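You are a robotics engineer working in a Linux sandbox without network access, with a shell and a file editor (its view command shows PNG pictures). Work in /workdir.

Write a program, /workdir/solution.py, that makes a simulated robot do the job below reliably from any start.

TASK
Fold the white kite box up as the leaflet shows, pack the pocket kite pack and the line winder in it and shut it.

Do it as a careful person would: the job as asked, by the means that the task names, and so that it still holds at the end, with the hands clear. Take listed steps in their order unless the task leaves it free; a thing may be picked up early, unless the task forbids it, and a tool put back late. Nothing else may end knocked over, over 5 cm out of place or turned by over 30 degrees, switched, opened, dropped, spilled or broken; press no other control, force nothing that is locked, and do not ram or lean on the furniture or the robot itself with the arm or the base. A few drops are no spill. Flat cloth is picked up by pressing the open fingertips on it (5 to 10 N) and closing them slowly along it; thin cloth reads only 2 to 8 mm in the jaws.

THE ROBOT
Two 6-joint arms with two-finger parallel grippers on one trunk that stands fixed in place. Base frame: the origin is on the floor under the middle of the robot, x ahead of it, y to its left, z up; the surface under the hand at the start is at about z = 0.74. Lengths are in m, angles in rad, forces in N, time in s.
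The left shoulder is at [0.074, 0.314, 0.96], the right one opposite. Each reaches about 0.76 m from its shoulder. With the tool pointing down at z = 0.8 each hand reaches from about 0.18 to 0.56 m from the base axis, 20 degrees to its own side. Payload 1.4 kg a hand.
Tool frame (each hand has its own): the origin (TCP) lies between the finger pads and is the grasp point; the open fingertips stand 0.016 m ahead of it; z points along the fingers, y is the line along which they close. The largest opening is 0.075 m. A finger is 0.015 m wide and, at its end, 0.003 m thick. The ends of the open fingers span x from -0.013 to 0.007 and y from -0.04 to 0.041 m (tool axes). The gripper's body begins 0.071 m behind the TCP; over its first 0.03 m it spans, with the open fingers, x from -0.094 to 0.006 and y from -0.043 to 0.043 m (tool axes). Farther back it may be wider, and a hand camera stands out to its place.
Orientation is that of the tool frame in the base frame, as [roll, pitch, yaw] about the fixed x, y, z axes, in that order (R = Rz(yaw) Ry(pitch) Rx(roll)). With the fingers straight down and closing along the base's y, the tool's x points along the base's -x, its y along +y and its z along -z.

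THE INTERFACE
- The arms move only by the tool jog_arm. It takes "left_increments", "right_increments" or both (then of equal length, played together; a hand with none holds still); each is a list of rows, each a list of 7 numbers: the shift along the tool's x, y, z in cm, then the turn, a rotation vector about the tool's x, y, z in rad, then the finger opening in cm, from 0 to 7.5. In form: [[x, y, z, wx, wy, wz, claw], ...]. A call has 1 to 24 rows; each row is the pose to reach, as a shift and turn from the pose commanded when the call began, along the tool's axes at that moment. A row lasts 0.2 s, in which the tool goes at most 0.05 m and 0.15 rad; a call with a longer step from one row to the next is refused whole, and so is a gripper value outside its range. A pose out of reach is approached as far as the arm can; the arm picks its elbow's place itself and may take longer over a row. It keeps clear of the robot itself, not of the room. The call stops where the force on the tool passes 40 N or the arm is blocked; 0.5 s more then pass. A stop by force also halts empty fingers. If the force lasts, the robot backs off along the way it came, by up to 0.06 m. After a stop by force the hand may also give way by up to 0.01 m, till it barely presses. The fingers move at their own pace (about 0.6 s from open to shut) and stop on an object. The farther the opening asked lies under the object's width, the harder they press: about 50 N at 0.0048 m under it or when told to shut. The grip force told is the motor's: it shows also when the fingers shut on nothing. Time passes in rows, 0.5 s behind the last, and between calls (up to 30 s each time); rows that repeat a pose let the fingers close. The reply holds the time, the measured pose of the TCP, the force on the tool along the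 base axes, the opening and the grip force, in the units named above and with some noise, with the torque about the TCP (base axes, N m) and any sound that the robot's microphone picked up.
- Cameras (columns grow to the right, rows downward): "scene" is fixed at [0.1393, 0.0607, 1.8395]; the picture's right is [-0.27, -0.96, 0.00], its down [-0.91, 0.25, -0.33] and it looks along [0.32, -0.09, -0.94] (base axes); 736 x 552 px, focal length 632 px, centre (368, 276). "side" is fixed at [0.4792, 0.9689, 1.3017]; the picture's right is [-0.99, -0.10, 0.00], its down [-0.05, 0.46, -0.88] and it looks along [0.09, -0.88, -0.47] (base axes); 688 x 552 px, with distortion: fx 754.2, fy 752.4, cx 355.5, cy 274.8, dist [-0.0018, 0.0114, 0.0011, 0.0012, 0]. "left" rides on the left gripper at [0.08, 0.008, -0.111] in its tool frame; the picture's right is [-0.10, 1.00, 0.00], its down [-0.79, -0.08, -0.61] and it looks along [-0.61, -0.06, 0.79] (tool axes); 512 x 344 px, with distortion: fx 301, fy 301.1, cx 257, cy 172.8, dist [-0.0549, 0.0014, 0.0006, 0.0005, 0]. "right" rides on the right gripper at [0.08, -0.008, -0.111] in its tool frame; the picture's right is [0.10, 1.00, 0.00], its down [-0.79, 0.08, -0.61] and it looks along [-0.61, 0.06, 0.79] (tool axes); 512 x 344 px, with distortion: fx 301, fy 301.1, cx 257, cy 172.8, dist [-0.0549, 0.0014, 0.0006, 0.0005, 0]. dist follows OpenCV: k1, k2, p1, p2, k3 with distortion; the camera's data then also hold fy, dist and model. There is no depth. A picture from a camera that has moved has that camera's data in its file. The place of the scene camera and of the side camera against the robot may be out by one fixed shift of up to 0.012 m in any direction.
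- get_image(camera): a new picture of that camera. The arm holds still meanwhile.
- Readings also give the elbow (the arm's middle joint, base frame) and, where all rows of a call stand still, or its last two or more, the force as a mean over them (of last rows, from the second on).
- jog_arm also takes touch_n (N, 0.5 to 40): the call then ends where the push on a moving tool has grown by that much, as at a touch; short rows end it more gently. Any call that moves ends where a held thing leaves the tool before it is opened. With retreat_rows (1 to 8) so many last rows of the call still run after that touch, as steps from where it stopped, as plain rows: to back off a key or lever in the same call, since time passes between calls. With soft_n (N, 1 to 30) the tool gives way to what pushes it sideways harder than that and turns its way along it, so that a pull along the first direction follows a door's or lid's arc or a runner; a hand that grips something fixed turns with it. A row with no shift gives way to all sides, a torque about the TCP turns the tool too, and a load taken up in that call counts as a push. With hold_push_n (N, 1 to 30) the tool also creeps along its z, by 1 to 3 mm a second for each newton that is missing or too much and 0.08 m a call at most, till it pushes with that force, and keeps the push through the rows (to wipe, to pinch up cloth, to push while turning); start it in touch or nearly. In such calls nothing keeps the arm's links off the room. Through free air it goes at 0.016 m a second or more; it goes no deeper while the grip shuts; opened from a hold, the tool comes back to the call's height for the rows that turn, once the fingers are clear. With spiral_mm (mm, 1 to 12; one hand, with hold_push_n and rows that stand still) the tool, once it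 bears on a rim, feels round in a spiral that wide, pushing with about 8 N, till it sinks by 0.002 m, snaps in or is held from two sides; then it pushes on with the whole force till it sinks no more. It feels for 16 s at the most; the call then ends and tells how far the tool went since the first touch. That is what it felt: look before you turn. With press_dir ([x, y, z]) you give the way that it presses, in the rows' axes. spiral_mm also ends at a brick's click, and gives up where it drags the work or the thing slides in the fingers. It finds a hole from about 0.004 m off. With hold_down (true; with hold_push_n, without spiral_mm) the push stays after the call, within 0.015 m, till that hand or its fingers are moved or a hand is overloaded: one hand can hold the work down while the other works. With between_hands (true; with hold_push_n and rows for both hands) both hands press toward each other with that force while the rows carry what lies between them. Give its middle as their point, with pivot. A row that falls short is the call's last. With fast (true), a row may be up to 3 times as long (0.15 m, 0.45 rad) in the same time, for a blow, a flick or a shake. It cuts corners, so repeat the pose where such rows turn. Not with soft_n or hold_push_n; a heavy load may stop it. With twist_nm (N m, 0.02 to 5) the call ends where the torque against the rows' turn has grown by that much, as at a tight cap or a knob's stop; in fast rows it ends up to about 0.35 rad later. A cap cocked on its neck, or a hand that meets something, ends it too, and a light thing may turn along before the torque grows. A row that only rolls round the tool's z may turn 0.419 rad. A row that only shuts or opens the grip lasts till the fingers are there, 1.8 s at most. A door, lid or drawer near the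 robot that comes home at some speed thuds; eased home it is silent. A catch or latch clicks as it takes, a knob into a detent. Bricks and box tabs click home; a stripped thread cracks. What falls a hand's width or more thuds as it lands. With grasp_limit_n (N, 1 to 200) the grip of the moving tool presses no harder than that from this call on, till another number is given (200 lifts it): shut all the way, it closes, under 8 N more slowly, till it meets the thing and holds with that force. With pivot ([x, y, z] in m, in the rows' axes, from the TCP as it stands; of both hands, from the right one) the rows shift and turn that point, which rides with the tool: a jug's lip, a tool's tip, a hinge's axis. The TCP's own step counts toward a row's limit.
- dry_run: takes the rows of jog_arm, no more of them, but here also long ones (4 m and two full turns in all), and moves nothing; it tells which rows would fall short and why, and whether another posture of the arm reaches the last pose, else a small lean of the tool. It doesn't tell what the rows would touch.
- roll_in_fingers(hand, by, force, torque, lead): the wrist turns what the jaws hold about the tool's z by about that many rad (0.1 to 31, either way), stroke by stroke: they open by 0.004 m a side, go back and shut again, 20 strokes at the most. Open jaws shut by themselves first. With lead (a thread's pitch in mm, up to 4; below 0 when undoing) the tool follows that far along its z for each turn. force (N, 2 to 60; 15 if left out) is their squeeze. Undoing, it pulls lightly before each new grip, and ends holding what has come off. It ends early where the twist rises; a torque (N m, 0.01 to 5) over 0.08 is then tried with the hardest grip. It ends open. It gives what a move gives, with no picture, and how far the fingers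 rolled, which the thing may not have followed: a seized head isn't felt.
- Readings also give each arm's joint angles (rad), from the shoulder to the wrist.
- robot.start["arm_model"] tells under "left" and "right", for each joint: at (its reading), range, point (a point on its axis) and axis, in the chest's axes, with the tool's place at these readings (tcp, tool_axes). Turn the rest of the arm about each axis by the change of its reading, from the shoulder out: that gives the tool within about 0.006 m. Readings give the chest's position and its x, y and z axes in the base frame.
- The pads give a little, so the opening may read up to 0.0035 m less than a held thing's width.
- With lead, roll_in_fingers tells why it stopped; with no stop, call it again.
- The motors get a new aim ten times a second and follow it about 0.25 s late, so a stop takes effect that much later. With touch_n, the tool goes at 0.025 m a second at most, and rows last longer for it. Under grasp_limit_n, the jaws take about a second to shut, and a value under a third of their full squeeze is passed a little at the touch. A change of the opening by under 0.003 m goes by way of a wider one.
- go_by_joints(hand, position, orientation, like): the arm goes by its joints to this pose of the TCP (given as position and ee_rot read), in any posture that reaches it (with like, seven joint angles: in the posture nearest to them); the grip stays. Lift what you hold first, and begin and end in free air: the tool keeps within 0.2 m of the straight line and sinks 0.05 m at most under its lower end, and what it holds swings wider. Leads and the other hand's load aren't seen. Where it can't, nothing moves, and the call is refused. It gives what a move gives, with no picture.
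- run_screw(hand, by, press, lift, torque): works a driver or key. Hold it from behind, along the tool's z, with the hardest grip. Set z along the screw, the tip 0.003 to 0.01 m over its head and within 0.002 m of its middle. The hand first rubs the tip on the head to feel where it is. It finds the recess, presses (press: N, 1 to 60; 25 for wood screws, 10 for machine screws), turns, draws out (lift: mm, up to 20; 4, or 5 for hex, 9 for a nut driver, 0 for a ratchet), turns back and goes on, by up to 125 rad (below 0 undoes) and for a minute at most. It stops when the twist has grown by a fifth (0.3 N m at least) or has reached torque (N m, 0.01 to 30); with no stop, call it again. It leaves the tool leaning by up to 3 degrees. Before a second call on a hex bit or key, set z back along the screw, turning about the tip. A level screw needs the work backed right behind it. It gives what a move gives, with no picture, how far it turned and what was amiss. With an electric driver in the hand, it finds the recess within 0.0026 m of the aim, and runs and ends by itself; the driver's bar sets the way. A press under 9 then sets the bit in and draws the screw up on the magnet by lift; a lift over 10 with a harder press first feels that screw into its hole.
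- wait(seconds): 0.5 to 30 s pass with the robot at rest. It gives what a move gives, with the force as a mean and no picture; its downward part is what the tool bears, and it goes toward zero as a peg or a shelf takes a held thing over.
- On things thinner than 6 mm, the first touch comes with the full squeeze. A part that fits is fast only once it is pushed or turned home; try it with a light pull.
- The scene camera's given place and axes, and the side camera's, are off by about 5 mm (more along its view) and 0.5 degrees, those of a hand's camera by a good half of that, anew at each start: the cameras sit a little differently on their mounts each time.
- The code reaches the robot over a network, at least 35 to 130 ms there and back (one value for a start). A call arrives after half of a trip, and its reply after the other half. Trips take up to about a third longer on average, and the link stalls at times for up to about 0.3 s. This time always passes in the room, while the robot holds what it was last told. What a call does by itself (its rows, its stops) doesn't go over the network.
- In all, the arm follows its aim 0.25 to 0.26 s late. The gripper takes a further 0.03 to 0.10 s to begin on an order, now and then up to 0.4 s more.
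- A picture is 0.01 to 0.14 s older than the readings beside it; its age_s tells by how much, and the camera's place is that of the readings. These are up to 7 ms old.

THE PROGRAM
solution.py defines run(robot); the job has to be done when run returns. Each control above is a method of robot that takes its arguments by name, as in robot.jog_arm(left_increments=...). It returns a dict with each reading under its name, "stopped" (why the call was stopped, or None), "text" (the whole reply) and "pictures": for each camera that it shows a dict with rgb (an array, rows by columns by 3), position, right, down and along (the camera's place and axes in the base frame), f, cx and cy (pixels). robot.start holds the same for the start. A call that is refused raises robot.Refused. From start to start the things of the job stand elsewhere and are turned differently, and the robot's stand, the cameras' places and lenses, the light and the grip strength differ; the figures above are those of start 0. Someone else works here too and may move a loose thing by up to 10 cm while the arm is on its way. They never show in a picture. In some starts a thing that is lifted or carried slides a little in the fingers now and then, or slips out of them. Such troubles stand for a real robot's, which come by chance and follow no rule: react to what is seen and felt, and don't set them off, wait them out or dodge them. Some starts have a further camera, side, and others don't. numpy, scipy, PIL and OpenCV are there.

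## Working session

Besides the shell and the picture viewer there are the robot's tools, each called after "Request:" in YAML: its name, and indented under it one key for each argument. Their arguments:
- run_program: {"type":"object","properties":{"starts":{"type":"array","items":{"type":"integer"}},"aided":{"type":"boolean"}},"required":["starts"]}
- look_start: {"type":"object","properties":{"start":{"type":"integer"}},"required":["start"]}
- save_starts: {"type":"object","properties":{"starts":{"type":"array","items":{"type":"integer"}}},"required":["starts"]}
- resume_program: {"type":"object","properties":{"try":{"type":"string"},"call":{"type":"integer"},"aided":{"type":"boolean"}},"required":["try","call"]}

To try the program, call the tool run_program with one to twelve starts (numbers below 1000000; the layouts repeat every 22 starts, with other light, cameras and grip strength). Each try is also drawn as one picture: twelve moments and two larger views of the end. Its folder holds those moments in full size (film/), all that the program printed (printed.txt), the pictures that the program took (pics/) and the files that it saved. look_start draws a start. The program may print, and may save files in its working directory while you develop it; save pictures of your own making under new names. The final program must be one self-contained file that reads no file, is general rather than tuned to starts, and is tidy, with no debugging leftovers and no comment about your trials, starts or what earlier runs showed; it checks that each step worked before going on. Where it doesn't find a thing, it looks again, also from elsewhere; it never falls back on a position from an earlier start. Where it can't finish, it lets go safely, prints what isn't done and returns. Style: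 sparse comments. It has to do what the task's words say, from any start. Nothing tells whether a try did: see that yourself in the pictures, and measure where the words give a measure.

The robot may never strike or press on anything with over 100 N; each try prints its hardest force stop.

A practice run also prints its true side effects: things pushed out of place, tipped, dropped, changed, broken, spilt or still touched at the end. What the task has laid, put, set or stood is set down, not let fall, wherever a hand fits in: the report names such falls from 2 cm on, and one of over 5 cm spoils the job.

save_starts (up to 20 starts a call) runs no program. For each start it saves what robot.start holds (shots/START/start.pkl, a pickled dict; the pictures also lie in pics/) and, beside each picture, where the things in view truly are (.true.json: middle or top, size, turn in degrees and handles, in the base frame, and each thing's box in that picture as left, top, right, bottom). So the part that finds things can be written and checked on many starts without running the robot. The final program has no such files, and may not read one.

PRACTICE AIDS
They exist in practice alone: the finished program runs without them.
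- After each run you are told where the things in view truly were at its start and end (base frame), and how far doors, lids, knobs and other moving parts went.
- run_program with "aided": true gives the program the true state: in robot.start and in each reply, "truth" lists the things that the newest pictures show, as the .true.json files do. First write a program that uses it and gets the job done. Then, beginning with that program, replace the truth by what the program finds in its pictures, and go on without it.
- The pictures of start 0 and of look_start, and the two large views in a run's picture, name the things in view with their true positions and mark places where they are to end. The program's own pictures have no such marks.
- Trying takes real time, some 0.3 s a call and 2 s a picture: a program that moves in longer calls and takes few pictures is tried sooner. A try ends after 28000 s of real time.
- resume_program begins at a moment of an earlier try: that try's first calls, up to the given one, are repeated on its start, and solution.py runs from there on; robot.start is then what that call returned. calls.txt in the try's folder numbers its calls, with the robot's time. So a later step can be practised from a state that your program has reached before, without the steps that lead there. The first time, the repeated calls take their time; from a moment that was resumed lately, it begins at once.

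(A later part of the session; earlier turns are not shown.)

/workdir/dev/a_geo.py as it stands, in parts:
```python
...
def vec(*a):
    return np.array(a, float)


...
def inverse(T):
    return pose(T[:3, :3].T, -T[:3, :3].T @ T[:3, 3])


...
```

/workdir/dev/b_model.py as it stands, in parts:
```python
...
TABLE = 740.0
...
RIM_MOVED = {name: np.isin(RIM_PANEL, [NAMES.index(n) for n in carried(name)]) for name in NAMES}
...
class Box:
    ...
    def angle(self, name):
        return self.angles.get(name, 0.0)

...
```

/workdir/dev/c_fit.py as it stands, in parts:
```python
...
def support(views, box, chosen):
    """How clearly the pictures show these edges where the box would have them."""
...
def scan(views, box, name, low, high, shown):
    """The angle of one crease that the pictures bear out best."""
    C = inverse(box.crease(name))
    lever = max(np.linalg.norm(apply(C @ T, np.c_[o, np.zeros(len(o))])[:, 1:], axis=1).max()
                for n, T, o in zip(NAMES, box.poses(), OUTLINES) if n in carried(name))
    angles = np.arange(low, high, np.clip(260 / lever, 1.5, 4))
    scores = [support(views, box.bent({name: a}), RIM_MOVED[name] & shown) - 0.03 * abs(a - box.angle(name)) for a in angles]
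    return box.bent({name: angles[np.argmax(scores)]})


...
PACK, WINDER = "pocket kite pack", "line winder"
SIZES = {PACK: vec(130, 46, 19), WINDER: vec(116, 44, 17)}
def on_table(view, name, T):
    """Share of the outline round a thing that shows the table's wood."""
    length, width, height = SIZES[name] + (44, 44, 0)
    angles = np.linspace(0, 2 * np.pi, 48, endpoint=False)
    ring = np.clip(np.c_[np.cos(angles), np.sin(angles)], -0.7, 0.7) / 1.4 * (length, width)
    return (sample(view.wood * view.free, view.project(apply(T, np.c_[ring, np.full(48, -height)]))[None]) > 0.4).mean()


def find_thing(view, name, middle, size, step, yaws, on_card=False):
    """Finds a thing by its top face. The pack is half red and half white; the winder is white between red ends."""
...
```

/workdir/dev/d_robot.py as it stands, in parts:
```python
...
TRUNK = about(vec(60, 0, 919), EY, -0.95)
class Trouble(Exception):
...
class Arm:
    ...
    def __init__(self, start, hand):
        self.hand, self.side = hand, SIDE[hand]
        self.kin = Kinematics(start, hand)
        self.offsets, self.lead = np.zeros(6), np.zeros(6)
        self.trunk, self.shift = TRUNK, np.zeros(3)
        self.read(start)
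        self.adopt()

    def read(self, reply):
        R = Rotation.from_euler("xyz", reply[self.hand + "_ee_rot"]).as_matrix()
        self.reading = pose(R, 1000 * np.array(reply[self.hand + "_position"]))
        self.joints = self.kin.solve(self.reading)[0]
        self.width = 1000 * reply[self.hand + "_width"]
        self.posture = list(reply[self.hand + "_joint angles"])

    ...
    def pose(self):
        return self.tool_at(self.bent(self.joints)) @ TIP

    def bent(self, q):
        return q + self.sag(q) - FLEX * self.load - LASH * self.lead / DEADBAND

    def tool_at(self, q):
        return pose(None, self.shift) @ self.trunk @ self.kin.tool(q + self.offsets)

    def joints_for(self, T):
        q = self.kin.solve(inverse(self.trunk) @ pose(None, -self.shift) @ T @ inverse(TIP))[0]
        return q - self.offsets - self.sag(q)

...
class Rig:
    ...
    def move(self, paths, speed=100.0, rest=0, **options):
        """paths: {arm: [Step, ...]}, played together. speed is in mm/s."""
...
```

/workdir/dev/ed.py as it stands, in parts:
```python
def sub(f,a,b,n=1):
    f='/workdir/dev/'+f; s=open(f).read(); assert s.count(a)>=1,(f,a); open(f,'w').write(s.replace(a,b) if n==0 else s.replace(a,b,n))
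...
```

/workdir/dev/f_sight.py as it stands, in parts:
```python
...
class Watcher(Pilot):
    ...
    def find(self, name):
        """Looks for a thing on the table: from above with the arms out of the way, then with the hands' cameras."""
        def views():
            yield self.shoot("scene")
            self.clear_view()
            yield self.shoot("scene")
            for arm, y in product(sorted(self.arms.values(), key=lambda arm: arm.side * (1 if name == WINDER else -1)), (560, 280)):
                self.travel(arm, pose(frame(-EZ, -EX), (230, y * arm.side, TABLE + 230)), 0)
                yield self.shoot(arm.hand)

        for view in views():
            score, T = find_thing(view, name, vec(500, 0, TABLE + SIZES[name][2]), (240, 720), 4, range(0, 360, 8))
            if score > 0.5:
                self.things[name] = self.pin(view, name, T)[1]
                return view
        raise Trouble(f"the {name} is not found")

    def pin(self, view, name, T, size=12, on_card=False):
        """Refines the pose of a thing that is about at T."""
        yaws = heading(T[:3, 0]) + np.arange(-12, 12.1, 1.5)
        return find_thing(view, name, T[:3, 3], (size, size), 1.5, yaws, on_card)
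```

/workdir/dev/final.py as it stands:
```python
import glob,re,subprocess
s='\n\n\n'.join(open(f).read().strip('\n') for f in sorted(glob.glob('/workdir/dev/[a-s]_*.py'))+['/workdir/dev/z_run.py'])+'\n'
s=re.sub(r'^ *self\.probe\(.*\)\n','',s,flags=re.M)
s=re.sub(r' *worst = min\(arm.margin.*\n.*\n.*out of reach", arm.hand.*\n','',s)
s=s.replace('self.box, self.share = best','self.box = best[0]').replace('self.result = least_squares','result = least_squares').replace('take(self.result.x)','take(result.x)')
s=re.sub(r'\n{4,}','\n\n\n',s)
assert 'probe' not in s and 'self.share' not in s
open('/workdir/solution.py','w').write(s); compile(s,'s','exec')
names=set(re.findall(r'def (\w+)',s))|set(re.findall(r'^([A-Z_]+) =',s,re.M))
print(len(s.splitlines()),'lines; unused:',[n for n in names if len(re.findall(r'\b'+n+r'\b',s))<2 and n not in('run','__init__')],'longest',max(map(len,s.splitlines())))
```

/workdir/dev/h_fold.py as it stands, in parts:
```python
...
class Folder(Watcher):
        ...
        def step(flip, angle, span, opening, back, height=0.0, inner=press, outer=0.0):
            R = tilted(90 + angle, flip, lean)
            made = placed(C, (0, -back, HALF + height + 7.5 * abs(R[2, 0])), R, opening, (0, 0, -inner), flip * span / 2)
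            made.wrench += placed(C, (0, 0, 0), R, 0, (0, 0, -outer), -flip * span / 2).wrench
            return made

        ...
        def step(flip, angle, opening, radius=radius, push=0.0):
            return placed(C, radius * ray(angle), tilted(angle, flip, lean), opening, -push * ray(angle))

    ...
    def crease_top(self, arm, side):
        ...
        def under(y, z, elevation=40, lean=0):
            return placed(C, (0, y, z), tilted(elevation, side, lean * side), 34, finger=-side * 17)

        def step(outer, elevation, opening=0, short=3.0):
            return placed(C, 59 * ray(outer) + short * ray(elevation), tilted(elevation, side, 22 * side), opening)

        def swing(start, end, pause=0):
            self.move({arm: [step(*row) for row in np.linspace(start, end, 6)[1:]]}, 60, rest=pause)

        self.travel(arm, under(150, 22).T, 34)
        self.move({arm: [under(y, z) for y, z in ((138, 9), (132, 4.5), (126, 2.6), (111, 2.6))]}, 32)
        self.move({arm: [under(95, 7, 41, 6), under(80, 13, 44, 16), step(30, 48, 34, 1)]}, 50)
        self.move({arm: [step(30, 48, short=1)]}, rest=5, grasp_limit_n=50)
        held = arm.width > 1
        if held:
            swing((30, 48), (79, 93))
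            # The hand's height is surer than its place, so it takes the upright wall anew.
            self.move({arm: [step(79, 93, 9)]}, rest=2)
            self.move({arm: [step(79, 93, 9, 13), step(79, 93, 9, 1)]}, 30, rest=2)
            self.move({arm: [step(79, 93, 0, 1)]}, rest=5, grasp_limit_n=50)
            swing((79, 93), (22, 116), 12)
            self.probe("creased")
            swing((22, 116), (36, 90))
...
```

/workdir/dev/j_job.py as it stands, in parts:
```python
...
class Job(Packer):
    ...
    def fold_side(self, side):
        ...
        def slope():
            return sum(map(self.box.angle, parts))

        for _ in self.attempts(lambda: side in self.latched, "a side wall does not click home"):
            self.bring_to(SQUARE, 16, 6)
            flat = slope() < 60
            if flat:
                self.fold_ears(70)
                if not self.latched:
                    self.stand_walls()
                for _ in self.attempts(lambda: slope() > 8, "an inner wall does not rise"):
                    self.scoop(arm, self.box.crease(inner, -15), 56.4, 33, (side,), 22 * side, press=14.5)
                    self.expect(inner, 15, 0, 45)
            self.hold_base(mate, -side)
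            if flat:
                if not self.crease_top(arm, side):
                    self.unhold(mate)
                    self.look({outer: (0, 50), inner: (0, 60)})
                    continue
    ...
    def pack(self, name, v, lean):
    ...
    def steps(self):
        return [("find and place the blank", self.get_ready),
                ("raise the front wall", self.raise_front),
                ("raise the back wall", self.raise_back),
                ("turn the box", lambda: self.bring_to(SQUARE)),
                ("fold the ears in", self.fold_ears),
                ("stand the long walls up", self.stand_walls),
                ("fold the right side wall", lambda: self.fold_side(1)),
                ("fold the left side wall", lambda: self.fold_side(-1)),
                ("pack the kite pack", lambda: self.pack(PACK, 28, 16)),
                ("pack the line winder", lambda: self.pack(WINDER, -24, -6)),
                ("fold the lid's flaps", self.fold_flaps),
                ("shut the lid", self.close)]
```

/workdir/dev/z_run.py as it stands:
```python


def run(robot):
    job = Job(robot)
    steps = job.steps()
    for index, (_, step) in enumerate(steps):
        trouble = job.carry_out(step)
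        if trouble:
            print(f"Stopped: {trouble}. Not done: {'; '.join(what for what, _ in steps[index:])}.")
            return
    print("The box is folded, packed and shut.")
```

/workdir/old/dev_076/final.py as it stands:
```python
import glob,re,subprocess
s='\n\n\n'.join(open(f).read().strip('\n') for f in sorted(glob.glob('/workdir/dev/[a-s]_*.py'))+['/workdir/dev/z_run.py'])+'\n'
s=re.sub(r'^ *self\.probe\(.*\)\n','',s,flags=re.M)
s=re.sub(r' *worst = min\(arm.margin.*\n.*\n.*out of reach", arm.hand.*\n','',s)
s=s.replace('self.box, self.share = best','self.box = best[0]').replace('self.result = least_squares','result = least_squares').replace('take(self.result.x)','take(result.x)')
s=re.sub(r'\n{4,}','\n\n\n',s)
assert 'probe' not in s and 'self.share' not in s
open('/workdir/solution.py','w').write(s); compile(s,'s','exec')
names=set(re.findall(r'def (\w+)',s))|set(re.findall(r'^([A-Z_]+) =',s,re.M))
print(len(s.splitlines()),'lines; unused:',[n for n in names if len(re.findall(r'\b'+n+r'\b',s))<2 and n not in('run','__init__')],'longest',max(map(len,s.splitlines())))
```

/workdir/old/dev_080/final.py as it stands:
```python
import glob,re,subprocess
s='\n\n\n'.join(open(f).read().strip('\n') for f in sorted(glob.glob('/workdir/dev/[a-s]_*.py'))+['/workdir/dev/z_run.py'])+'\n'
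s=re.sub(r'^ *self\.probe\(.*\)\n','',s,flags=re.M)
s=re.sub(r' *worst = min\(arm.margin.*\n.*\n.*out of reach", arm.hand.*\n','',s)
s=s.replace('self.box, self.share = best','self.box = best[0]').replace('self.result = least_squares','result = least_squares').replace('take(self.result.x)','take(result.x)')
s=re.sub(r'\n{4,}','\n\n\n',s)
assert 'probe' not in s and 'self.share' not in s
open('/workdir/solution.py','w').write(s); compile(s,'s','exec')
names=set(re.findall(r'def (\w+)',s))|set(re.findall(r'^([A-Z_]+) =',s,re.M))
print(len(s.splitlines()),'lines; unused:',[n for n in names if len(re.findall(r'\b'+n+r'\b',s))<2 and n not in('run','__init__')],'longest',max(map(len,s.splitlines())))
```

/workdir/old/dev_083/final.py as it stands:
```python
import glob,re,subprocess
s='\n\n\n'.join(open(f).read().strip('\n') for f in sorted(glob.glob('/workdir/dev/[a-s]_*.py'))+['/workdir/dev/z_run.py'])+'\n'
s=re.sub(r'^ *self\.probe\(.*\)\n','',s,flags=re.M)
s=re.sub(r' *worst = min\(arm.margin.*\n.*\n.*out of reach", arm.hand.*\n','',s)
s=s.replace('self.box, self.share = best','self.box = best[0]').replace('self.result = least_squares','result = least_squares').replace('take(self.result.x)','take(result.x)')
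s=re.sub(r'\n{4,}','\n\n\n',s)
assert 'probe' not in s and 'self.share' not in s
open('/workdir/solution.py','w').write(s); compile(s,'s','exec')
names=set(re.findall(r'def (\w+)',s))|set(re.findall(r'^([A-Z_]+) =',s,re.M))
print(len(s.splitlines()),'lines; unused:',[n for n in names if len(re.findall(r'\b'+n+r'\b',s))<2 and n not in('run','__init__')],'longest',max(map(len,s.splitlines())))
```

```bash
cd /workdir; cat dev/i_pack.py dev/e_room.py
```

```text
REAR, FRONT = 32.0, 38.0


class Packer(Folder):
    """Packs the things, folds the lid's flaps and shuts the box."""

    def __init__(self, robot):
        super().__init__(robot)
        self.carried, self.held, self.pushed = None, {}, {}

    def nearer(self, T):
        return self.arms["left" if T[1, 3] > 0 else "right"]

    def handy(self, place, clear):
        """Whether a thing there is in easy reach and, if asked, out of the way of the folding."""
        reach = np.hypot(place[0] - 60, abs(place[1]) - 300)
        return reach < 480 and place[0] > 320 and abs(place[1]) > clear

    def set_aside(self, name, clear):
        """Slides a thing to a free and handy part of the table."""
        for _ in range(4):
            view = self.find(name)
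            top, arm = self.things[name][:3, 3], self.nearer(self.things[name])
            if self.handy(top, clear):
                return
            self.clear_view(arm)
            wood = 0
            for view in (view, self.shoot(arm.hand)):
                (seen,), grid = view.from_above([view.wood], vec(450, 0, TABLE), (250, 720), 10)
                wood = np.maximum(wood, seen)
            wood[np.linalg.norm(grid - top, axis=2) < 85] = 1
            room = cv2.distanceTransform((wood > 0.6).astype(np.uint8), cv2.DIST_L2, 3) * 10
            spots = [(np.linalg.norm(p - top) - 2 * min(r, 85), *p[:2]) for p, r in zip(grid.reshape(-1, 3), room.ravel())
                     if r > 55 and p[1] * top[1] > 0 and p[0] > 370 and self.handy(p + 30 * EX, clear + 25)]
            if not spots:
                return
            goal = vec(*min(spots)[1:], top[2])
            corner = vec(np.clip(top[0], goal[0] - 20, goal[0] + 60), *goal[1:])
            del self.things[name]
            points = np.vstack([np.linspace(top, corner, 5), np.linspace(corner, goal, 3)[1:]])
            self.drag({arm: [self.pointing(arm, p) for p in points]}, 6)
            self.clear_view()
        self.find(name)

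    def take(self, arm, name, dazzled):
        """Picks a thing up across its width; tells whether it is in the hand. If the hand's camera may be dazzled,
        the place just seen from above will do."""
        _, width, height = SIZES[name]

        def hand(T, flip):
            return pose(frame(-EZ, flip * T[:3, 0]), (*T[:2, 3], TABLE + height - 12))

        T = self.things[name]
        flip = self.best_flip(arm, lambda flip: [Step(hand(T, flip))])
        self.travel(arm, hand(T, flip) @ pose(None, (30, 0, -100)), 74)
        score, closer = self.pin(self.shoot(arm.hand), name, T, 24)
        if score > 0.45:
            T = closer
        elif not dazzled:
            return False
        grasp = hand(T, flip)
        self.move({arm: [Step(raised(grasp, 45)), Step(raised(grasp, 18))]})
        self.move({arm: [Step(grasp)]}, 40)
        self.move({arm: [Step(grasp, 0)]}, rest=6, grasp_limit_n=40)
        if not width - 12 < arm.width < width + 4:
            self.let_go(arm, 74)
            return False
        del self.things[name]
        self.carried, self.held = inverse(arm.pose) @ T, {arm: grasp}
        self.move({arm: [Step(raised(grasp, 20)), Step(raised(grasp, 95))]})
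        return True

    def put(self, arm, name, v, lean):
        """Sets the held thing down in the box, at v from its middle."""
        _, width, height = SIZES[name]

        def hand(v, rise, lean):
            rise += height - 9 + width / 2 * abs(sind(lean))
            return placed(self.box.T, (0, v, rise), tilted(90 + lean, -arm.side)).T

        way = [hand(v / 4, 85, max(lean, 8)), hand(v / 2, 42, (lean + max(lean, 4)) / 2), hand(v, 20, lean), hand(v, 0, lean)]
        self.travel(arm, way[0], speed=120)
        self.held = {}
        if arm.width < width - 14:
            return
        view = self.shoot(arm.hand)
        view.T = hand(0, 0, 0) @ inverse(arm.pose) @ view.T
        score, T = self.pin(view, name, hand(0, 0, 0) @ self.carried, 30, True)
        slid = apply(inverse(hand(0, 0, 0)), T[:3, 3])[0] if score > 0.35 else 0
        self.probe(f"slid {slid:.0f} score {score:.2f}")
        way = [T @ pose(None, (-slid, 0, 0)) for T in way]
        self.move({arm: [Step(T) for T in way[:3]]}, 60)
        self.move({arm: [Step(way[3]), Step(way[3], None, -2 * EZ)]}, 25)
        self.move({arm: [Step(way[3], arm.width + 9)]}, rest=4)
        self.move({arm: [Step(T) for T in way[2::-1]]}, 70)

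    def in_box(self, name):
        """Where the last look shows the thing in the box, in the box's frame; None if it does not."""
        middle = apply(self.box.T, (0, 0, 3 + SIZES[name][2]))
        score, T = max((find_thing(view, name, middle, (45, 45), 3, range(0, 360, 6), True) for view in self.views), key=lambda found: found[0])
        self.probe(f"slid in box {name[-4:]} {score:.2f} {apply(inverse(self.box.T), T[:3, 3]).round()} {wrap(heading(T[:3, 0]) - heading(self.box.T[:3, 0])):.0f}")
        return inverse(self.box.T) @ T if score > 0.4 else None

    def on_tuck(self, arm, along, lean, lid, fold, torque=0.0, pull=0.0):
        side, C = -arm.side, self.box.bent({"lid": lid}).crease("tuck", -along * arm.side)
        step = placed(C, 25 * ray(fold), tilted(fold, side, lean * side), 0, -pull * EZ)
        step.wrench[3:] += C[:3, 0] * (torque + 0.025 * pull * cosd(fold))
        return step

    def hold_tuck(self, arm, along=34.0, leans=(52, 60), later=()):
        """Pinches the tuck flap with a lean of the hand that also suits the later angles of lid and flap."""
        def steps(lean):
            now = self.on_tuck(arm, along, lean, self.box.angle("lid"), self.box.angle("tuck"))
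            return arm, [now, Step(backed(now.T, 48))] + [self.on_tuck(arm, along, lean, *row) for row in later]

        lean, = self.pick(steps, leans, enough=0.15)
        self.grip(arm, steps(lean)[1][0].T, 40, 48, 55)
        return lean

    def fold_tuck(self, arm, end=123.0):
        """Turns the pinched tuck flap over; the lid leans back so that the hand can follow."""
        lid, tuck, free = self.box.angle("lid"), self.box.angle("tuck"), 0.68 * (end - 17)
        over = np.array([(lid, tuck, 0, 0), (min(lid, 10), max(tuck, 20), 0.3, 2.5), (0, 50, 0.25, 2.5),
                         (-25, 92, 0.18, 4), (-46, end, 0.2, 3.5)])
        back = np.array([over[-1], (-35, free, 0, 0), (11, free - 10, 0, -2.5), (-2, free - 5, 0, 0)])
        lean = self.hold_tuck(arm, 0, (34, 40, 28, 46), back)
        self.hold_rim(self.other(arm))
        for way, pause in ((over, 4), (back, 0.5)):
            for a, b in zip(way, way[1:]):
                self.move({arm: [self.on_tuck(arm, 0, lean, *row) for row in np.linspace(a, b, 6)[1:]]}, 60, rest=2)
            self.probe("fold")
            self.note(self.robot.wait(seconds=pause))
            if arm.width > 1:
                self.pushed["tuck"] = end
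        self.let_go(arm, 34, 55)
        self.unhold(self.other(arm))

    def push_round(self, arm, name, along, radius, end, hand, need, held=None):
        """Pushes a panel round its crease with the shut fingers, a little at a time, as hard as it takes.
        hand and need give the hand's turn and the force at an angle; the other hand may have pinched the lid at held."""
        mate, angle, extra, C = self.other(arm), self.box.angle(name), 0.0, self.box.crease(name, along)

        def crease():
            return C if held is None else mate.pose @ inverse(held) @ C

        def thickness(angle):
            return HALF + np.abs(ray(angle + 90) @ hand(angle)) @ vec(7.5, 3, 0)

        def step(angle, gap=0.0, push=0.0):
            point = radius * ray(angle) - (gap + thickness(angle)) * ray(angle + 90)
            return placed(crease(), point, hand(angle), 0, push * ray(angle + 86))

        def play(steps, speed):
            paths = {arm: steps}
            if held is not None:
                back = [-0.9 * s.wrench[:3] for s in steps]
                paths[mate] = [Step(held, 0, f, np.cross(s.T[:3, 3] - held[:3, 3], f) / 1300) for s, f in zip(steps, back)]
            self.move(paths, speed, rest=1)

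        near = step(angle, 15).T
        self.travel(arm, max(raised(near, 30), backed(near, 40), key=arm.margin), 0)
        play([step(angle, 10)], 70)
        for _ in range(12):
            goal = min(angle + min(22, 1400 / radius), end)
            play([step(a, 0, need(a) + extra) for a in ((angle + goal) / 2, goal)], 50)
            tip = apply(inverse(crease()), arm.pose[:3, 3])[1:]
            angle = goal + wrap(heading(tip) - goal) + np.degrees(thickness(goal) / np.linalg.norm(tip))
            extra = np.clip(extra + np.clip(0.003 * radius * (goal - angle), -2, 1.0), -1, 105 / radius)
            self.probe(f"goal {goal:.0f} got {angle:.0f} r {np.linalg.norm(tip):.0f} extra {extra:.1f}")
            if angle > end - 3:
                break
        self.note(self.robot.wait(seconds=3))
        free = 0.68 * (angle - 17) - min(14, 500 / radius)
        play([step(a) for a in np.linspace(angle, free, 6)] + [Step(backed(step(free, 4).T, 55))], 80)
        self.pushed[name] = max(angle, self.pushed.get(name, 0))

    def fold_wing(self, arm, end=151.0):
        side = -arm.side
        self.push_round(arm, ("wing", side), 166, 35, end, lambda a: tilted(np.interp(a, (0, 60, 150), (-7, 15, 50)), side, -30 * side),
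                        lambda a: np.interp(a, (0, 35, 70, 150), (2, 4.5, 3, 3.8)), self.other(arm).aim.T)

    def lower_lid(self, arm, end=74.0):
        side = -arm.side
        self.push_round(arm, "lid", 36 * side, 92, end,
                        lambda a: tilted(np.interp(a, (0, 68), (-13, 8)), side, np.interp(a, (0, 50), (64, 25)) * side),
                        lambda a: np.interp(a, (-20, 15, 70), (1.5, 3, 2)))

    def hold_rim(self, arm):
        side = -arm.side
        self.hold(arm, placed(self.box.T, (90.5 * side, -22, 65), leaning(90 - 90 * side, 58)).T, 15)

    def on_lid(self, arm, angle, elevation, opening, gap=0.0, press=0.0, push=0.0):
        """The rear finger on the lid, near the tuck flap's crease; push is the front finger's force."""
        side, ahead, lean = -arm.side, ray(angle + 90), np.interp(angle, (48, 76), (33, 18))
        point = (LID - REAR) * ray(angle) - (gap + HALF) * ahead + 6 * sind(lean) * ray(elevation)
        force = press * ahead + push * ray(angle + 200)
        return placed(self.box.crease("lid"), point, tilted(elevation, side, lean * side), opening, force, -side * opening / 2)

    def squeezed(self, arm):
        """The tuck flap's angle between the jaws, from where the fingertips' corners are."""
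        def slope(points):
            return max(heading(p) % 360 + np.degrees(HALF / np.linalg.norm(p)) for p in points)

        hand = inverse(self.box.crease("lid")) @ arm.pose
        rear, front = (apply(hand, cuboid((-6, 6), (s * arm.side * arm.width / 2,), (0,)))[:, 1:] for s in (1, -1))
        lid = slope(rear)
        return slope(front - LID * ray(lid)[1:]) - lid

    def tuck_in(self, arm, fold=108.0):
        """The jaws squeeze lid and tuck flap together over their crease and lower them till the flap is behind the
        front wall. A flap that is squeezed too far loses the spring that keeps the lid shut."""
        def run(*rows, speed=40):
            self.move({arm: [self.on_lid(arm, *row) for row in rows]}, speed, rest=2, grasp_limit_n=40)

        def astride(angle, fold, slack=0.0):
            span = REAR * ray(0) + FRONT * ray(fold)
            opening = np.linalg.norm(span) + 3.5 + slack
            return angle, max(angle - 90 + heading(span[1:]), -14), opening, slack / 2, (angle - first) / 15, max(fold - free, 0) / 16

        first, free = self.box.angle("lid"), self.box.angle("tuck")
        low = min(first + 8, 46)
        self.travel(arm, raised(self.on_lid(arm, *astride(first, free, 12)).T, 38), 75)
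        run(astride(first, free, 12), speed=70)
        run(astride(first, free, 4), *(astride(low, f) for f in np.linspace(free + 12, fold, 4)))
        aim = fold
        for angle in (52, 58, 65, 72):
            found = self.squeezed(arm)
            self.probe(f"tuck {found:.0f}")
            if abs(found - fold) > 5:
                aim += np.clip(fold - found, -9, 9)
            run(astride(angle, aim))
        self.probe(f"tuck {self.squeezed(arm):.0f}")
        run(*np.linspace(astride(72, aim), (78, 8, 52, 0, 2, 0), 4)[1:], (82, 4, 58, 0, 2.2), (86, 0, 64, 0, 2.5), speed=30)

    def press_lid(self, arm, seconds):
        if self.box.angle("lid") > 68:
            self.travel(arm, self.on_lid(arm, 78, 0, 64, 25).T, 64)
            self.move({arm: [self.on_lid(arm, 78, 0, 64, 2)]}, 50)
        self.move({arm: [self.on_lid(arm, 88, 0, 64, press=2.5), self.on_lid(arm, 92, 0, 64, press=8)]}, 25)
        self.probe("pressed")
        self.note(self.robot.wait(seconds=seconds))
        self.move({arm: [self.on_lid(arm, angle, 0, 64) for angle in (90, 80)]}, 12)
        self.unhold(arm, 55)


PLATFORM = vec(160, 945)
BACK_OF_ROOM = 675.0
BALL = np.array([unit(v) for v in product((-1, 0, 1), repeat=3) if any(v)])


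def arm_balls(arm, T, opening):
    """Balls (x, y, z, radius) that cover the hand and the forearm."""
    finger = ((0, 2, -5, 5), (-4, 3, -18, 9), (-9, 4, -34, 13), (-24, 4, -46, 13), (-10, 9, -62, 18), (-38, 9, -68, 18))
    balls = [(x, s * (opening / 2 + y), z, r) for x, y, z, r in finger for s in (1, -1)]
    balls += [(x, y, -105, 23) for x in (-74, -44, -14) for y in (-25, 25)]
    balls += [(-44, 0, -145, 36), (-44, 0, -185, 40), (88, 0, -132, 32), (35, 0, -140, 16)]
    balls = np.array(balls, float)
    balls[:, :3] = apply(T, balls[:, :3])
    links = arm.kin.links(arm.kin.solve(T @ inverse(TIP))[0])
    elbow, pitch = (apply(links[j], arm.kin.points[j]) for j in (2, 3))
    motor = [np.r_[apply(links[3], arm.kin.wrist - offset), 34] for offset in (vec(50, 0, 0), vec(35, 0, 35))]
    return np.vstack([balls] + motor + [np.r_[pitch + s * (elbow - pitch), 42] for s in np.linspace(0, 1, 5)])


def room_clearance(balls):
    x, z, r = balls[:, 0], balls[:, 2], balls[:, 3]
    platform = np.hypot(np.maximum(x - PLATFORM[0], 0), np.maximum(z - PLATFORM[1], 0))
    leaflet = np.hypot(np.maximum(BACK_OF_ROOM - x, 0), np.maximum(z - TABLE - 280, 0))
    return (np.minimum(np.minimum(platform + 15, leaflet), z - TABLE) - r).min()


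def ball_gap(a, b):
    return (np.linalg.norm(a[:, None, :3] - b[:, :3], axis=2) - a[:, 3:] - b[:, 3]).min()


def raised(T, height):
    return pose(T[:3, :3], T[:3, 3] + height * EZ)


def backed(T, distance):
    return T @ pose(None, (0, 0, -distance))


def leaning(azimuth, elevation, flip=1):
    """Hand whose wrist lies toward this azimuth from its fingertips; with flip 1 the camera is on top."""
    out = vec(cosd(azimuth), sind(azimuth), 0)
    return frame(-out * cosd(elevation) - EZ * sind(elevation), flip * (EZ * cosd(elevation) - out * sind(elevation)))


class Pilot(Rig):
    """Takes a hand through free air, round the box, the things and the other arm."""

    def __init__(self, robot):
        super().__init__(robot)
        self.box = None
        self.things = {}

    def other(self, arm):
        return self.arms["right" if arm.side > 0 else "left"]

    def clearance(self, arm, poses, opening):
        mate = self.other(arm)
        fixed = arm_balls(mate, mate.aim.T, mate.width)
        balls = np.vstack([arm_balls(arm, T, opening) for T in poses])
        gaps = [room_clearance(balls), ball_gap(balls, fixed) - 20]
        if self.box is not None:
            gaps.append((self.box.distance(balls[:, :3]) - balls[:, 3]).min())
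        for T in self.things.values():
            gaps.append(ball_gap(balls, np.array([np.r_[apply(T, (x, 0, -17)), 30] for x in (-45, -15, 15, 45)])))
        return min(gaps)

    def joint_line(self, arm, A, B):
        a, b = (arm.kin.solve(T @ inverse(TIP))[0] for T in (A, B))
        count = int(max(np.abs(b - a).max() / 0.11, np.linalg.norm(B[:3, 3] - A[:3, 3]) / 35)) + 1
        return [arm.kin.tool(a + (b - a) * k / count) @ TIP for k in range(1, count + 1)]

    def rest_pose(self, arm):
        """Beside the box, which the hand's camera sees from there."""
        return pose(frame((0, -0.7 * arm.side, -1), (-0.2, arm.side, 0)), (385, 225 * arm.side, TABLE + 215))

    def route(self, arm, goal, opening):
        start, best = arm.aim.T, None
        rest = self.rest_pose(arm)
        need = min(18, self.clearance(arm, [start], opening) - 2, self.clearance(arm, [goal], opening) - 2)
        options = [[]] + [[raised(start, a), raised(goal, b)] for a, b in ((40, 40), (90, 0), (0, 90), (90, 90), (150, 150))]
        options += [[backed(start, a), backed(goal, b)] for a, b in ((60, 0), (0, 60), (60, 60))]
        options += [[out, rest, into] for out in (start, raised(start, 70), backed(start, 70))
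                    for into in (goal, raised(goal, 70), backed(goal, 70))]
        for vias in options:
            if min([arm.margin(T) for T in vias], default=1) < 0.03:
                continue
            ends = [start] + vias + [goal]
            path = [T for A, B in zip(ends, ends[1:]) if not np.allclose(A, B) for T in self.joint_line(arm, A, B)]
            gap = self.clearance(arm, path or [goal], opening)
            if gap >= need:
                return path
            if best is None or gap > best[0]:
                best = (gap, path)
        if best[0] < min(need, 0) - 8:
            raise Trouble(f"no free way for the {arm.hand} hand")
        return best[1]

    def travel(self, arm, goal, opening=None, speed=200.0):
        if arm.margin(goal) < 0:
            raise Trouble(f"a pose is out of the {arm.hand} hand's reach")
        grip = {} if opening is None else {"grasp_limit_n": 60}
        for _ in range(3):
            if arm.lost:
                self.pin_command(arm)
            path = self.route(arm, goal, max(opening or 0, arm.width)) or [goal]
            if not self.move({arm: [Step(T, opening) for T in path]}, speed, **grip):
                self.move({arm: [Step(raised(arm.aim.T, 15))]})
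                continue
            if grip and abs(arm.width - opening) > 3:
                self.move({arm: [Step(goal, opening)]}, rest=6)
            miss = inverse(goal) @ arm.pose
            self.probe(f"miss {np.linalg.norm(miss[:3, 3]):.1f} {np.linalg.norm(log_rot(miss[:3, :3])):.3f} {arm.hand}")
            if np.linalg.norm(miss[:3, 3]) < 12 and np.linalg.norm(log_rot(miss[:3, :3])) < 0.08:
                return
            arm.adopt()
        raise Trouble(f"the {arm.hand} hand is held up on its way")

    def park(self, *arms):
        for arm in arms or self.arms.values():
            if not np.allclose(arm.aim.T, self.rest_pose(arm)):
                self.travel(arm, self.rest_pose(arm))
```

```bash
cd /workdir; cat > /tmp/p.py <<'EOF'
exec(open('/workdir/dev/ed.py').read())
sub('f_sight.py','''        for view in views():
            score, T = find_thing(view, name, vec(500, 0, TABLE + SIZES[name][2]), (240, 720), 4, range(0, 360, 8))
            if score > 0.5:
                self.things[name] = self.pin(view, name, T)[1]
                return view
        raise Trouble(f"the {name} is not found")
''','''        best = (0.5, None, None)
        for view in views():
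            score, T = find_thing(view, name, vec(500, 0, TABLE + SIZES[name][2]), (240, 720), 4, range(0, 360, 8))
            if score > best[0] and on_table(view, name, T) > 0.55:
                best = (score, view, T)
            if best[0] > 0.68:
                break
        _, view, T = best
        if view is None:
            raise Trouble(f"the {name} is not found")
        self.things[name] = self.pin(view, name, T)[1]
        return view
''')
sub('c_fit.py','''    scores = [support(views, box.bent({name: a}), RIM_MOVED[name] & shown) - 0.03 * abs(a - box.angle(name)) for a in angles]
''','''    trust = 0.09 if name[0].endswith("ear") else 0.03
    scores = [support(views, box.bent({name: a}), RIM_MOVED[name] & shown) - trust * abs(a - box.angle(name)) for a in angles]
''')
sub('h_fold.py','''        self.move({arm: [under(y, z) for y, z in ((138, 9), (132, 4.5), (126, 2.6), (111, 2.6))]}, 32)
        self.move({arm: [under(95, 7, 41, 6), under(80, 13, 44, 16), step(30, 48, 34, 1)]}, 50)
        self.move({arm: [step(30, 48, short=1)]}, rest=5, grasp_limit_n=50)
        held = arm.width > 1
''','''        held = self.move({arm: [under(y, z) for y, z in ((138, 10), (132, 5.5), (126, 3.8), (111, 3.8))]}, 32)
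        if held:
            self.move({arm: [under(95, 7.5, 41, 6), under(80, 13, 44, 16), step(30, 48, 34, 1)]}, 50)
            self.move({arm: [step(30, 48, short=1)]}, rest=5, grasp_limit_n=50)
            held = arm.width > 1
''')
sub('j_job.py','slope() > 8,','slope() > 10,')
sub('j_job.py','self.pack(WINDER, -24, -6)','self.pack(WINDER, -24, -3)')
sub('d_robot.py','self.trunk, self.shift = TRUNK, np.zeros(3)','self.trunk = TRUNK')
sub('d_robot.py','return pose(None, self.shift) @ self.trunk @','return self.trunk @')
sub('d_robot.py','inverse(self.trunk) @ pose(None, -self.shift) @ T','inverse(self.trunk) @ T')
EOF
python3 /tmp/p.py; grep -n "\.shift\b" dev/[a-s]_*.py dev/x_dev.py; cat dev/t_ear.py; grep -n "inner', \|inner" runs/083_start1*/log.txt | head -5; sed -n 1,60p dev/x_dev.py; cat dev/e1.py; cat dev/mk.sh
```

```text
import os; os.environ['OMP_NUM_THREADS']='1'; os.environ['OPENBLAS_NUM_THREADS']='1'
exec(open('/workdir/dev/t_look.py').read().split("if __name__")[0])
from multiprocessing import Pool
cv2.setNumThreads(1)
def one(r):
    out=[]; n=0
    for call,raws,prior,ranges,tr in looks(r):
        if not any(isinstance(k,tuple) and 'ear' in k[0] and v[0]<0 for k,v in ranges.items()): continue
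        n+=1
        if n>2: break
        views=mkviews(raws); b,q=track(views,Box(*prior),{k:v for k,v in ranges.items() if isinstance(k,str)},set())
        for name in [(w,s) for w in ('front ear','back ear') for s in (1,-1)]:
            if name not in tr['fresh']: continue
            t=tr['angles'][name]; A=np.arange(-20,108,4.); sc=np.array([support(views,b.bent({name:a}),RIM_MOVED[name]) for a in A])
            lo,hi=sc[A<60].max(),sc[A>76].max()
            out.append((r[-7:],call,short(name),round(t),round(hi-lo,1),A[A<60][sc[A<60].argmax()]))
    return out
runs=[p.split('/')[-2] for p in sorted(glob.glob('/workdir/runs/08[13]_start*/looks.pkl')+glob.glob('/workdir/runs/076_start*/looks.pkl'))]
R=sum(Pool(2).map(one,runs),[])
for kind,f,sg in (('folded',lambda x:x[3]>76,1),('flat',lambda x:x[3]<30,-1)):
    r=sorted(filter(f,R),key=lambda x:sg*x[4]); print(kind,len(r),np.percentile([x[4] for x in r],(5,25,50,75,95))); [print('  ',*x) for x in r[:7]]

import pickle, os, sys, time, copy, traceback, builtins
np.set_printoptions(precision=1,suppress=True,linewidth=160)
LOGF=open('log.txt','w')
def print(*a,**k):
    builtins.print(*a,**k,file=LOGF); LOGF.flush()
NCALL=[0]; OPT={'probe':(),'override':True,'stop':None}
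LONG={'front wall':'front','back wall':'back','lid':'lid','tuck flap':'tuck'}
for _s,_n in ((1,'right'),(-1,'left')):
    for _k,_v in {'front ear':'front ear','back ear':'back ear','lid wing':'wing','outer wall':'outer','wall top':'top','inner wall':'inner'}.items(): LONG[f'{_n} {_k}']=(_v,_s)
TRUE={'T':None,'angles':{},'things':{},'fresh':set(),'tilt':0}; RAW=[]
def absorb(tr):
    for x in tr or []:
        n=x['name']
        if n=='white kite box': TRUE['T']=pose(turn(EZ,x['yaw']),(x['centre'][0]*1000,x['centre'][1]*1000,740)); TRUE['tilt']=x['tilt']; TRUE['fresh'].add('T')
        elif n[15:] in LONG: TRUE['angles'][LONG[n[15:]]]=x['now']; TRUE['fresh'].add(LONG[n[15:]])
        elif n in SIZES: TRUE['things'][n]=(1000*np.array(x['centre']),x['yaw'],x.get('tilt'))
class Counting:
    def __init__(s,r): s.r=r; s.start=r.start; s.Refused=r.Refused; absorb(r.start.get('truth'))
    def __getattr__(s,n):
        def f(**k):
            NCALL[0]+=1; r=getattr(s.r,n)(**k)
            if n=='get_image': absorb(r.get('truth')); RAW[:]=[r['pictures'][k['camera']]]
            else: TRUE['fresh']=set()
            return r
        return f
_note=Rig.note
def note(self,reply):
    ex=[l[:330 if 'out of reach' in l else 110] for l in reply['text'].split('\n') if l and not l.startswith(('left_','right_','time','chest','stops so','left joints','right joints'))]
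    F=[f"{h[0]}{np.linalg.norm(reply[h+'_force']):.0f}" for h in HANDS if np.linalg.norm(reply[h+'_force'])>29]
    fr=sys._getframe(1)
    while fr.f_code.co_name in ('play','move','new','run','squeeze','bear'): fr=fr.f_back
    if ex or F: print('  NOTE',NCALL[0],f'{fr.f_code.co_name}:{fr.f_lineno}',*F,*ex)
    if NCALL[0]>OPT.get('cap',1e9): raise KeyboardInterrupt
    if 0: print('  NOTE',NCALL[0],sys._getframe(3).f_code.co_name,*ex)
    return _note(self,reply)
Rig.note=note
def short(n): return n if isinstance(n,str) else ''.join(w[0] for w in n[0].split())+'+-'[n[1]<0]
LAST={}; MISS=[]
def fmt(est=None):
    A=TRUE['angles']; T=TRUE['T']
    if T is None: return f"{est.T[:2,3].round().astype(int).tolist()} {heading(est.T[:3,0]):.0f} "+' '.join(f'{short(k)}={v:.0f}' for k,v in est.angles.items() if abs(v-LAST.get(k,0))>1.4 and not LAST.update({k:v})) if est else ''
    ch=[k for k in NAMES if k in TRUE['fresh'] and (abs(A[k]-LAST.get(k,0))>1.4 or est and abs(est.angle(k)-A[k])>2.5)]; LAST.update({k:A[k] for k in ch})
    s=f"{T[:2,3].round().astype(int).tolist()} {heading(T[:3,0]):.0f}"+(f" tilt {TRUE['tilt']}" if TRUE['tilt']>1 else '')
    if est: s+=f" e{(est.T-T)[:2,3].round().astype(int).tolist()}{wrap(heading(est.T[:3,0])-heading(T[:3,0])):+.0f}"
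    return s+' '+' '.join(f'{short(k)}={A[k]:.0f}'+(f'({est.angle(k)-A[k]:+.0f})' if est and abs(est.angle(k)-A[k])>1.5 else '') for k in ch)
def show(arm,B,tag=''):
    t=lambda T: (inverse(B)@T)[:3,3]
    print(tag,arm.hand[0],'tip',t(arm.pose),'aim',t(arm.aim.T),'F',B[:3,:3].T@arm.force,'w',round(arm.width,1))
def probe(self,tag):
    if isinstance(tag,Exception): print('TROUBLE',NCALL[0],repr(tag),[f'{f.name}:{f.lineno}' for f in traceback.extract_tb(tag.__traceback__)[1:]]); snap(self,('scene','side')); return
    if tag.startswith('miss'):
        MISS.append(tuple(map(float,tag.split()[1:3])))
        if MISS[-1][0]>5 or MISS[-1][1]>0.035: print('   ',NCALL[0],tag,sys._getframe(2).f_code.co_name)
        return
    if tag.startswith('gap'): print('   ',NCALL[0],tag,'z',round(min(a.pose[2,3] for a in self.arms.values() if a.width>5)-740) if max(a.width for a in self.arms.values())>5 else ''); return
    if not tag.startswith(tuple(OPT['probe'])):
        if tag.startswith(('slid','tuck','est')): print('   ',tag)
        return
    snap(self,('scene','side'))
def run(robot):
    OPT.update(cap=800, probe=('rolled','creased'))
    go(Job(Counting(robot)))
#!/bin/bash
cd /workdir/dev; cat [a-w]_*.py > /dev/null; cat $(ls [a-s]_*.py) x_dev.py $1 > ../solution.py; python3 -m py_compile ../solution.py; date
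```

```bash
cd /workdir; cat dev/a_geo.py dev/b_model.py
```

```text
import re
from contextlib import suppress
from itertools import product

import cv2
import numpy as np
from scipy.optimize import least_squares
from scipy.spatial.transform import Rotation

# Lengths are in mm. Box frame: u along the box, v toward the lid, z up from the table.
HANDS = ("left", "right")
SIDE = {"left": 1, "right": -1}
EX, EY, EZ = np.eye(3)


def vec(*a):
    return np.array(a, float)


def unit(v):
    v = np.asarray(v, float)
    return v / np.linalg.norm(v)


def wrap(a):
    return (a + 180.0) % 360.0 - 180.0


def sind(a):
    return np.sin(np.radians(a))


def cosd(a):
    return np.cos(np.radians(a))


def heading(v):
    return np.degrees(np.arctan2(v[1], v[0]))


def rotvec(v):
    return cv2.Rodrigues(np.asarray(v, float))[0]


def turn(axis, degrees):
    return rotvec(np.asarray(axis, float) * np.radians(degrees))


def log_rot(R):
    return cv2.Rodrigues(np.ascontiguousarray(R))[0][:, 0] if np.trace(R) < 2.99 else vec(R[2, 1] - R[1, 2], R[0, 2] - R[2, 0], R[1, 0] - R[0, 1]) / 2


def pose(R=None, p=(0, 0, 0)):
    T = np.eye(4)
    if R is not None:
        T[:3, :3] = R
    T[:3, 3] = p
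    return T


def inverse(T):
    return pose(T[:3, :3].T, -T[:3, :3].T @ T[:3, 3])


def apply(T, points):
    return np.asarray(points, float) @ T[:3, :3].T + T[:3, 3]


def about(point, axis, degrees):
    R = turn(axis, degrees)
    return pose(R, point - R @ point)


def blend(A, B, s):
    R = A[:3, :3] @ rotvec(s * log_rot(A[:3, :3].T @ B[:3, :3]))
    return pose(R, A[:3, 3] + s * (B[:3, 3] - A[:3, 3]))


def frame(z, x):
    z = unit(z)
    x = np.asarray(x, float)
    x = unit(x - z * (x @ z))
    return np.column_stack([x, np.cross(z, x), z])


class Kinematics:
    """Forward and inverse kinematics of one arm, from robot.start["arm_model"]."""
    JOINTS = [0, 1, 3, 4, 5, 6]

    def __init__(self, start, hand):
        model = start["arm_model"][hand]
        chest = 1000 * np.array(start["chest position"])
        self.side = SIDE[hand]
        self.range = np.array(model["range"])[self.JOINTS]
        self.points, self.axes = [], []
        T = np.eye(4)
        for j in self.JOINTS:
            point, axis = 1000 * np.array(model["point"][j]) + chest, unit(model["axis"][j])
            self.points.append(apply(T, point))
            self.axes.append(np.round(T[:3, :3] @ axis))
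            T = T @ about(point, axis, -np.degrees(model["at"][j]))
        home = T @ pose(np.array(model["tool_axes"]).T, 1000 * np.array(model["tcp"]) + chest)
        self.home = pose(np.round(home[:3, :3]), home[:3, 3])
        self.wrist = vec(self.points[5][0], self.points[4][1], self.points[4][2])
        self.wrist_in_tool = apply(inverse(self.home), self.wrist)

    def links(self, q):
        T, out = np.eye(4), []
        for point, axis, angle in zip(self.points, self.axes, q):
            T = T @ about(point, axis, np.degrees(angle))
            out.append(T)
        return out

    def tool(self, q):
        return self.links(q)[-1] @ self.home

    def solve(self, T):
        """Joint angles of the elbow-up posture and their least distance to a limit (rad)."""
        base, shoulder, elbow, pitch = self.points[:4]
        w = apply(T, self.wrist_in_tool) - vec(base[0], base[1], shoulder[2])
        yaw = np.arctan2(w[1], w[0])
        R = rotvec(-yaw * EZ) @ T[:3, :3]
        q5 = np.arccos(np.clip(-self.side * R[1, 2], -1, 1))
        slope = np.arctan2(R[0, 2], R[2, 2]) % (2 * np.pi)
        rest = (rotvec(slope * EY) @ rotvec(q5 * self.axes[4])).T @ R @ self.home[:3, :3].T
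        q6 = np.arctan2(rest[0, 2], rest[0, 0])
        upper, fore, last = elbow - shoulder, pitch - elbow, self.wrist[2] - pitch[2]
        r = np.hypot(w[0], w[1]) - (shoulder[0] - base[0]) - last * np.sin(slope)
        h = w[2] - last * np.cos(slope)
        a, b = upper[2], np.hypot(fore[0], fore[2])
        c = (r * r + h * h - a * a - b * b) / (2 * a * b)
        bend = np.arccos(np.clip(c, -1, 1))
        q2 = np.arctan2(r, h) - np.arctan2(b * np.sin(bend), a + b * np.cos(bend))
        q3 = bend - np.arctan2(fore[0], fore[2])
        q = vec(yaw * self.axes[0][2], q2, q3, slope - q2 - q3, q5, q6)
        stretch = bend - 0.25 if c < 1 else -0.25 - (c - 1)
        return q, min(np.min(q - self.range[:, 0]), np.min(self.range[:, 1] - q), stretch)


HALF = 1.5
TABLE = 740.0
LID = 109.6


def mirrored(half):
    return half + [(-u, v) for u, v in reversed(half)]


def make_panels():
    """name: (parent, point on the crease, crease axis, outline in the flat blank)."""
    notch = [(7.8, -107.5), (11, -115.3)]
    corner = [(76, 225), (76, 254), (74, 263), (69, 271), (62, 275.3), (55, 276.5)]
    panels = {
        "base": (None, None, None, mirrored([(93.3, -56.5), (93.3, 56.5)])),
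        "front": ("base", (0, -56.5), -EX, mirrored([(2, -104.4)] + notch + [(90, -115.3), (90, -56.5)])),
        "back": ("base", (0, 56.5), EX, mirrored([(90, 56.5), (90, 115.4)])),
        "lid": ("back", (0, 115.4), EX, mirrored([(82, 115.4), (82, 225)])),
        "tuck": ("lid", (0, 225), EX, mirrored(corner)),
    }
    ear = [(90, 59.5), (138, 59.5), (141.7, 63), (141.7, 97), (116.5, 111), (90, 113.6)]
    wing = [(82, 117.2), (90, 119), (103, 127.5), (115, 141), (131.3, 165), (131.3, 200), (82, 217)]
    for s in (1, -1):
        for name, parent, u, outline in (
                ("front ear", "front", 90, [(u, -v) for u, v in ear]),
                ("back ear", "back", 90, ear),
                ("wing", "lid", 82, wing),
                ("outer", "base", 93.3, [(93.3, -57.7), (152.3, -57.7), (152.3, 57.7), (93.3, 57.7)]),
                ("top", ("outer", s), 152.3, [(152.3, -54.3), (159.1, -54.3), (159.1, 54.3), (152.3, 54.3)]),
                ("inner", ("top", s), 159.1, [(159.1, -54), (215.5, -50.5), (215.5, 50.5), (159.1, 54)])):
            panels[name, s] = (parent, (s * u, 0), -s * EY, [(s * a, b) for a, b in outline])
    return panels


PANELS = make_panels()
NAMES = list(PANELS)
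OUTLINES = [np.array(PANELS[n][3], float) for n in NAMES]
SLOTS = [np.array([(s * u, t * v) for u, v in ((84, 18), (88.3, 18), (88.3, 41), (84, 41))])
         for s in (1, -1) for t in (1, -1)]


def panel_poses(angles):
    """Pose of each panel's mid-plane in the box frame; points keep their flat (u, v, 0)."""
    out = {"base": pose(None, (0, 0, HALF))}
    for name in NAMES[1:]:
        parent, point, axis, _ = PANELS[name]
        angle = angles.get(name, 0.0)
        out[name] = out[parent] @ about(vec(*point, 0), axis, angle) if angle else out[parent]
    return out


def inside(outline, points):
    a, b = outline, np.roll(outline, -1, 0)
    x, y = points[:, :1], points[:, 1:2]
    dy = np.where(a[:, 1] == b[:, 1], 1e-9, b[:, 1] - a[:, 1])
    cross = ((a[:, 1] > y) != (b[:, 1] > y)) & (x < a[:, 0] + (y - a[:, 1]) * (b[:, 0] - a[:, 0]) / dy)
    return cross.sum(1) % 2 == 1


def make_rim(spacing=4.5):
    """Points along every panel's border: panel, place, outward normal, panel across a crease."""
    rows = []
    for i, outline in list(enumerate(OUTLINES)) + [(0, slot) for slot in SLOTS]:
        hole = outline is not OUTLINES[i]
        for a, b in zip(outline, np.roll(outline, -1, 0)):
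            count = int(np.linalg.norm(b - a) / spacing)
            normal = unit([b[1] - a[1], a[0] - b[0]])
            if inside(outline, np.array([(a + b) / 2 + 0.2 * normal]))[0] != hole:
                normal = -normal
            for k in range(count):
                p = a + (b - a) * (k + 0.5) / count
                across = [j for j, o in enumerate(OUTLINES) if j != i and inside(o, np.array([p + 0.3 * normal]))[0]]
                rows.append((i, *p, *normal, across[0] if across else -1, hole))
    rows = np.array(rows)
    flat = np.zeros((len(rows), 1))
    return (rows[:, 0].astype(int), np.hstack([rows[:, 1:3], flat]), np.hstack([rows[:, 3:5], flat]),
            rows[:, 5].astype(int), rows[:, 6] > 0)


RIM_PANEL, RIM_POINT, RIM_NORMAL, RIM_ACROSS, RIM_SLOT = make_rim()


def carried(name):
    """The panel and all that hang on it."""
    return [name] + [n for child in NAMES if PANELS[child][0] == name for n in carried(child)]


RIM_MOVED = {name: np.isin(RIM_PANEL, [NAMES.index(n) for n in carried(name)]) for name in NAMES}


def first_hit(poses, origin, points):
    """Where each ray from origin through points first meets the card (1 = at the point)."""
    reach = np.full(len(points), np.inf)
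    for T, outline in zip(poses, OUTLINES):
        o, d = (origin - T[:3, 3]) @ T[:3, :3], (points - origin) @ T[:3, :3]
        t = -o[2] / np.where(np.abs(d[:, 2]) < 1e-6, 1e-6, d[:, 2])
        at = o[:2] + t[:, None] * d[:, :2]
        near = np.flatnonzero((t > 0) & (t < reach) & (at > outline.min(0)).all(1) & (at < outline.max(0)).all(1))
        if len(outline) > 4:
            near = near[inside(outline, at[near])]
        reach[near] = t[near]
    return reach


class Box:
    """Pose of the box and the angles of its creases."""

    def __init__(self, T, angles=None):
        self.T, self.angles = T, dict(angles or {})

    def poses(self):
        return [self.T @ T for T in panel_poses(self.angles).values()]

    def angle(self, name):
        return self.angles.get(name, 0.0)

    def bent(self, changes):
        return Box(self.T, {**self.angles, **changes})

    def crease(self, name, along=0.0):
        """Frame on a crease: x along it, y outward in the parent's plane, z the parent's inner side."""
        parent, point, axis, _ = PANELS[name]
        return self.T @ panel_poses(self.angles)[parent] @ pose(frame(EZ, axis), vec(*point, 0) + along * np.abs(axis))

    def corners(self):
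        return np.vstack([apply(T, np.c_[o, np.zeros(len(o))]) for T, o in zip(self.poses(), OUTLINES)])

    def distance(self, points):
        best = np.full(len(points), np.inf)
        for T, outline in zip(self.poses(), OUTLINES):
            p = apply(inverse(T), points)
            edge = np.roll(outline, -1, 0) - outline
            d = p[:, None, :2] - outline
            d -= edge * np.clip((d * edge).sum(2) / (edge * edge).sum(1), 0, 1)[..., None]
            aside = np.where(inside(outline, p), 0, (d * d).sum(2).min(1))
            best = np.minimum(best, np.sqrt(aside + p[:, 2] ** 2) - HALF)
        return best


def cuboid(xs, ys, zs):
    return np.array([(x, y, z) for x in xs for y in ys for z in zs], float)


def gripper_hulls(width):
    """Convex parts of the gripper in the tool frame."""
    tip, knee = cuboid((-7, 8), (0, 3), (15,)), cuboid((-30, 9), (0, 7.5), (-20,))
    bulge, root = cuboid((-58, 9), (0, 24), (-57,)), cuboid((-94, 9), (0, 24), (-76,))
    hulls = [cuboid((-94, 7), (-45, 45), (-70, -100))]
    for s in (1, -1):
        for part in ((tip, knee), (knee, bulge), (bulge, root)):
            hulls.append((np.vstack(part) + vec(0, width / 2, 0)) * vec(1, s, 1))
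    return hulls
```

```bash
cd /workdir; python3 dev/final.py; grep -n "print(\|#" solution.py; python3 -m pyflakes solution.py 2>&1 | head; grep -n "worst" solution.py; cp -r dev old/dev_084
```

```text
1941 lines; unused: [] longest 150
10:# Lengths are in mm. Box frame: u along the box, v toward the lid, z up from the table.
1346:            # The hand's height is surer than its place, so it takes the upright wall anew.
1865:        # A flap that stayed in the jaws has been folded; a second fold would take its spring.
1939:            print(f"Stopped: {trouble}. Not done: {'; '.join(what for what, _ in steps[index:])}.")
1941:    print("The box is folded, packed and shut.")
python3.13: No module named pyflakes
```

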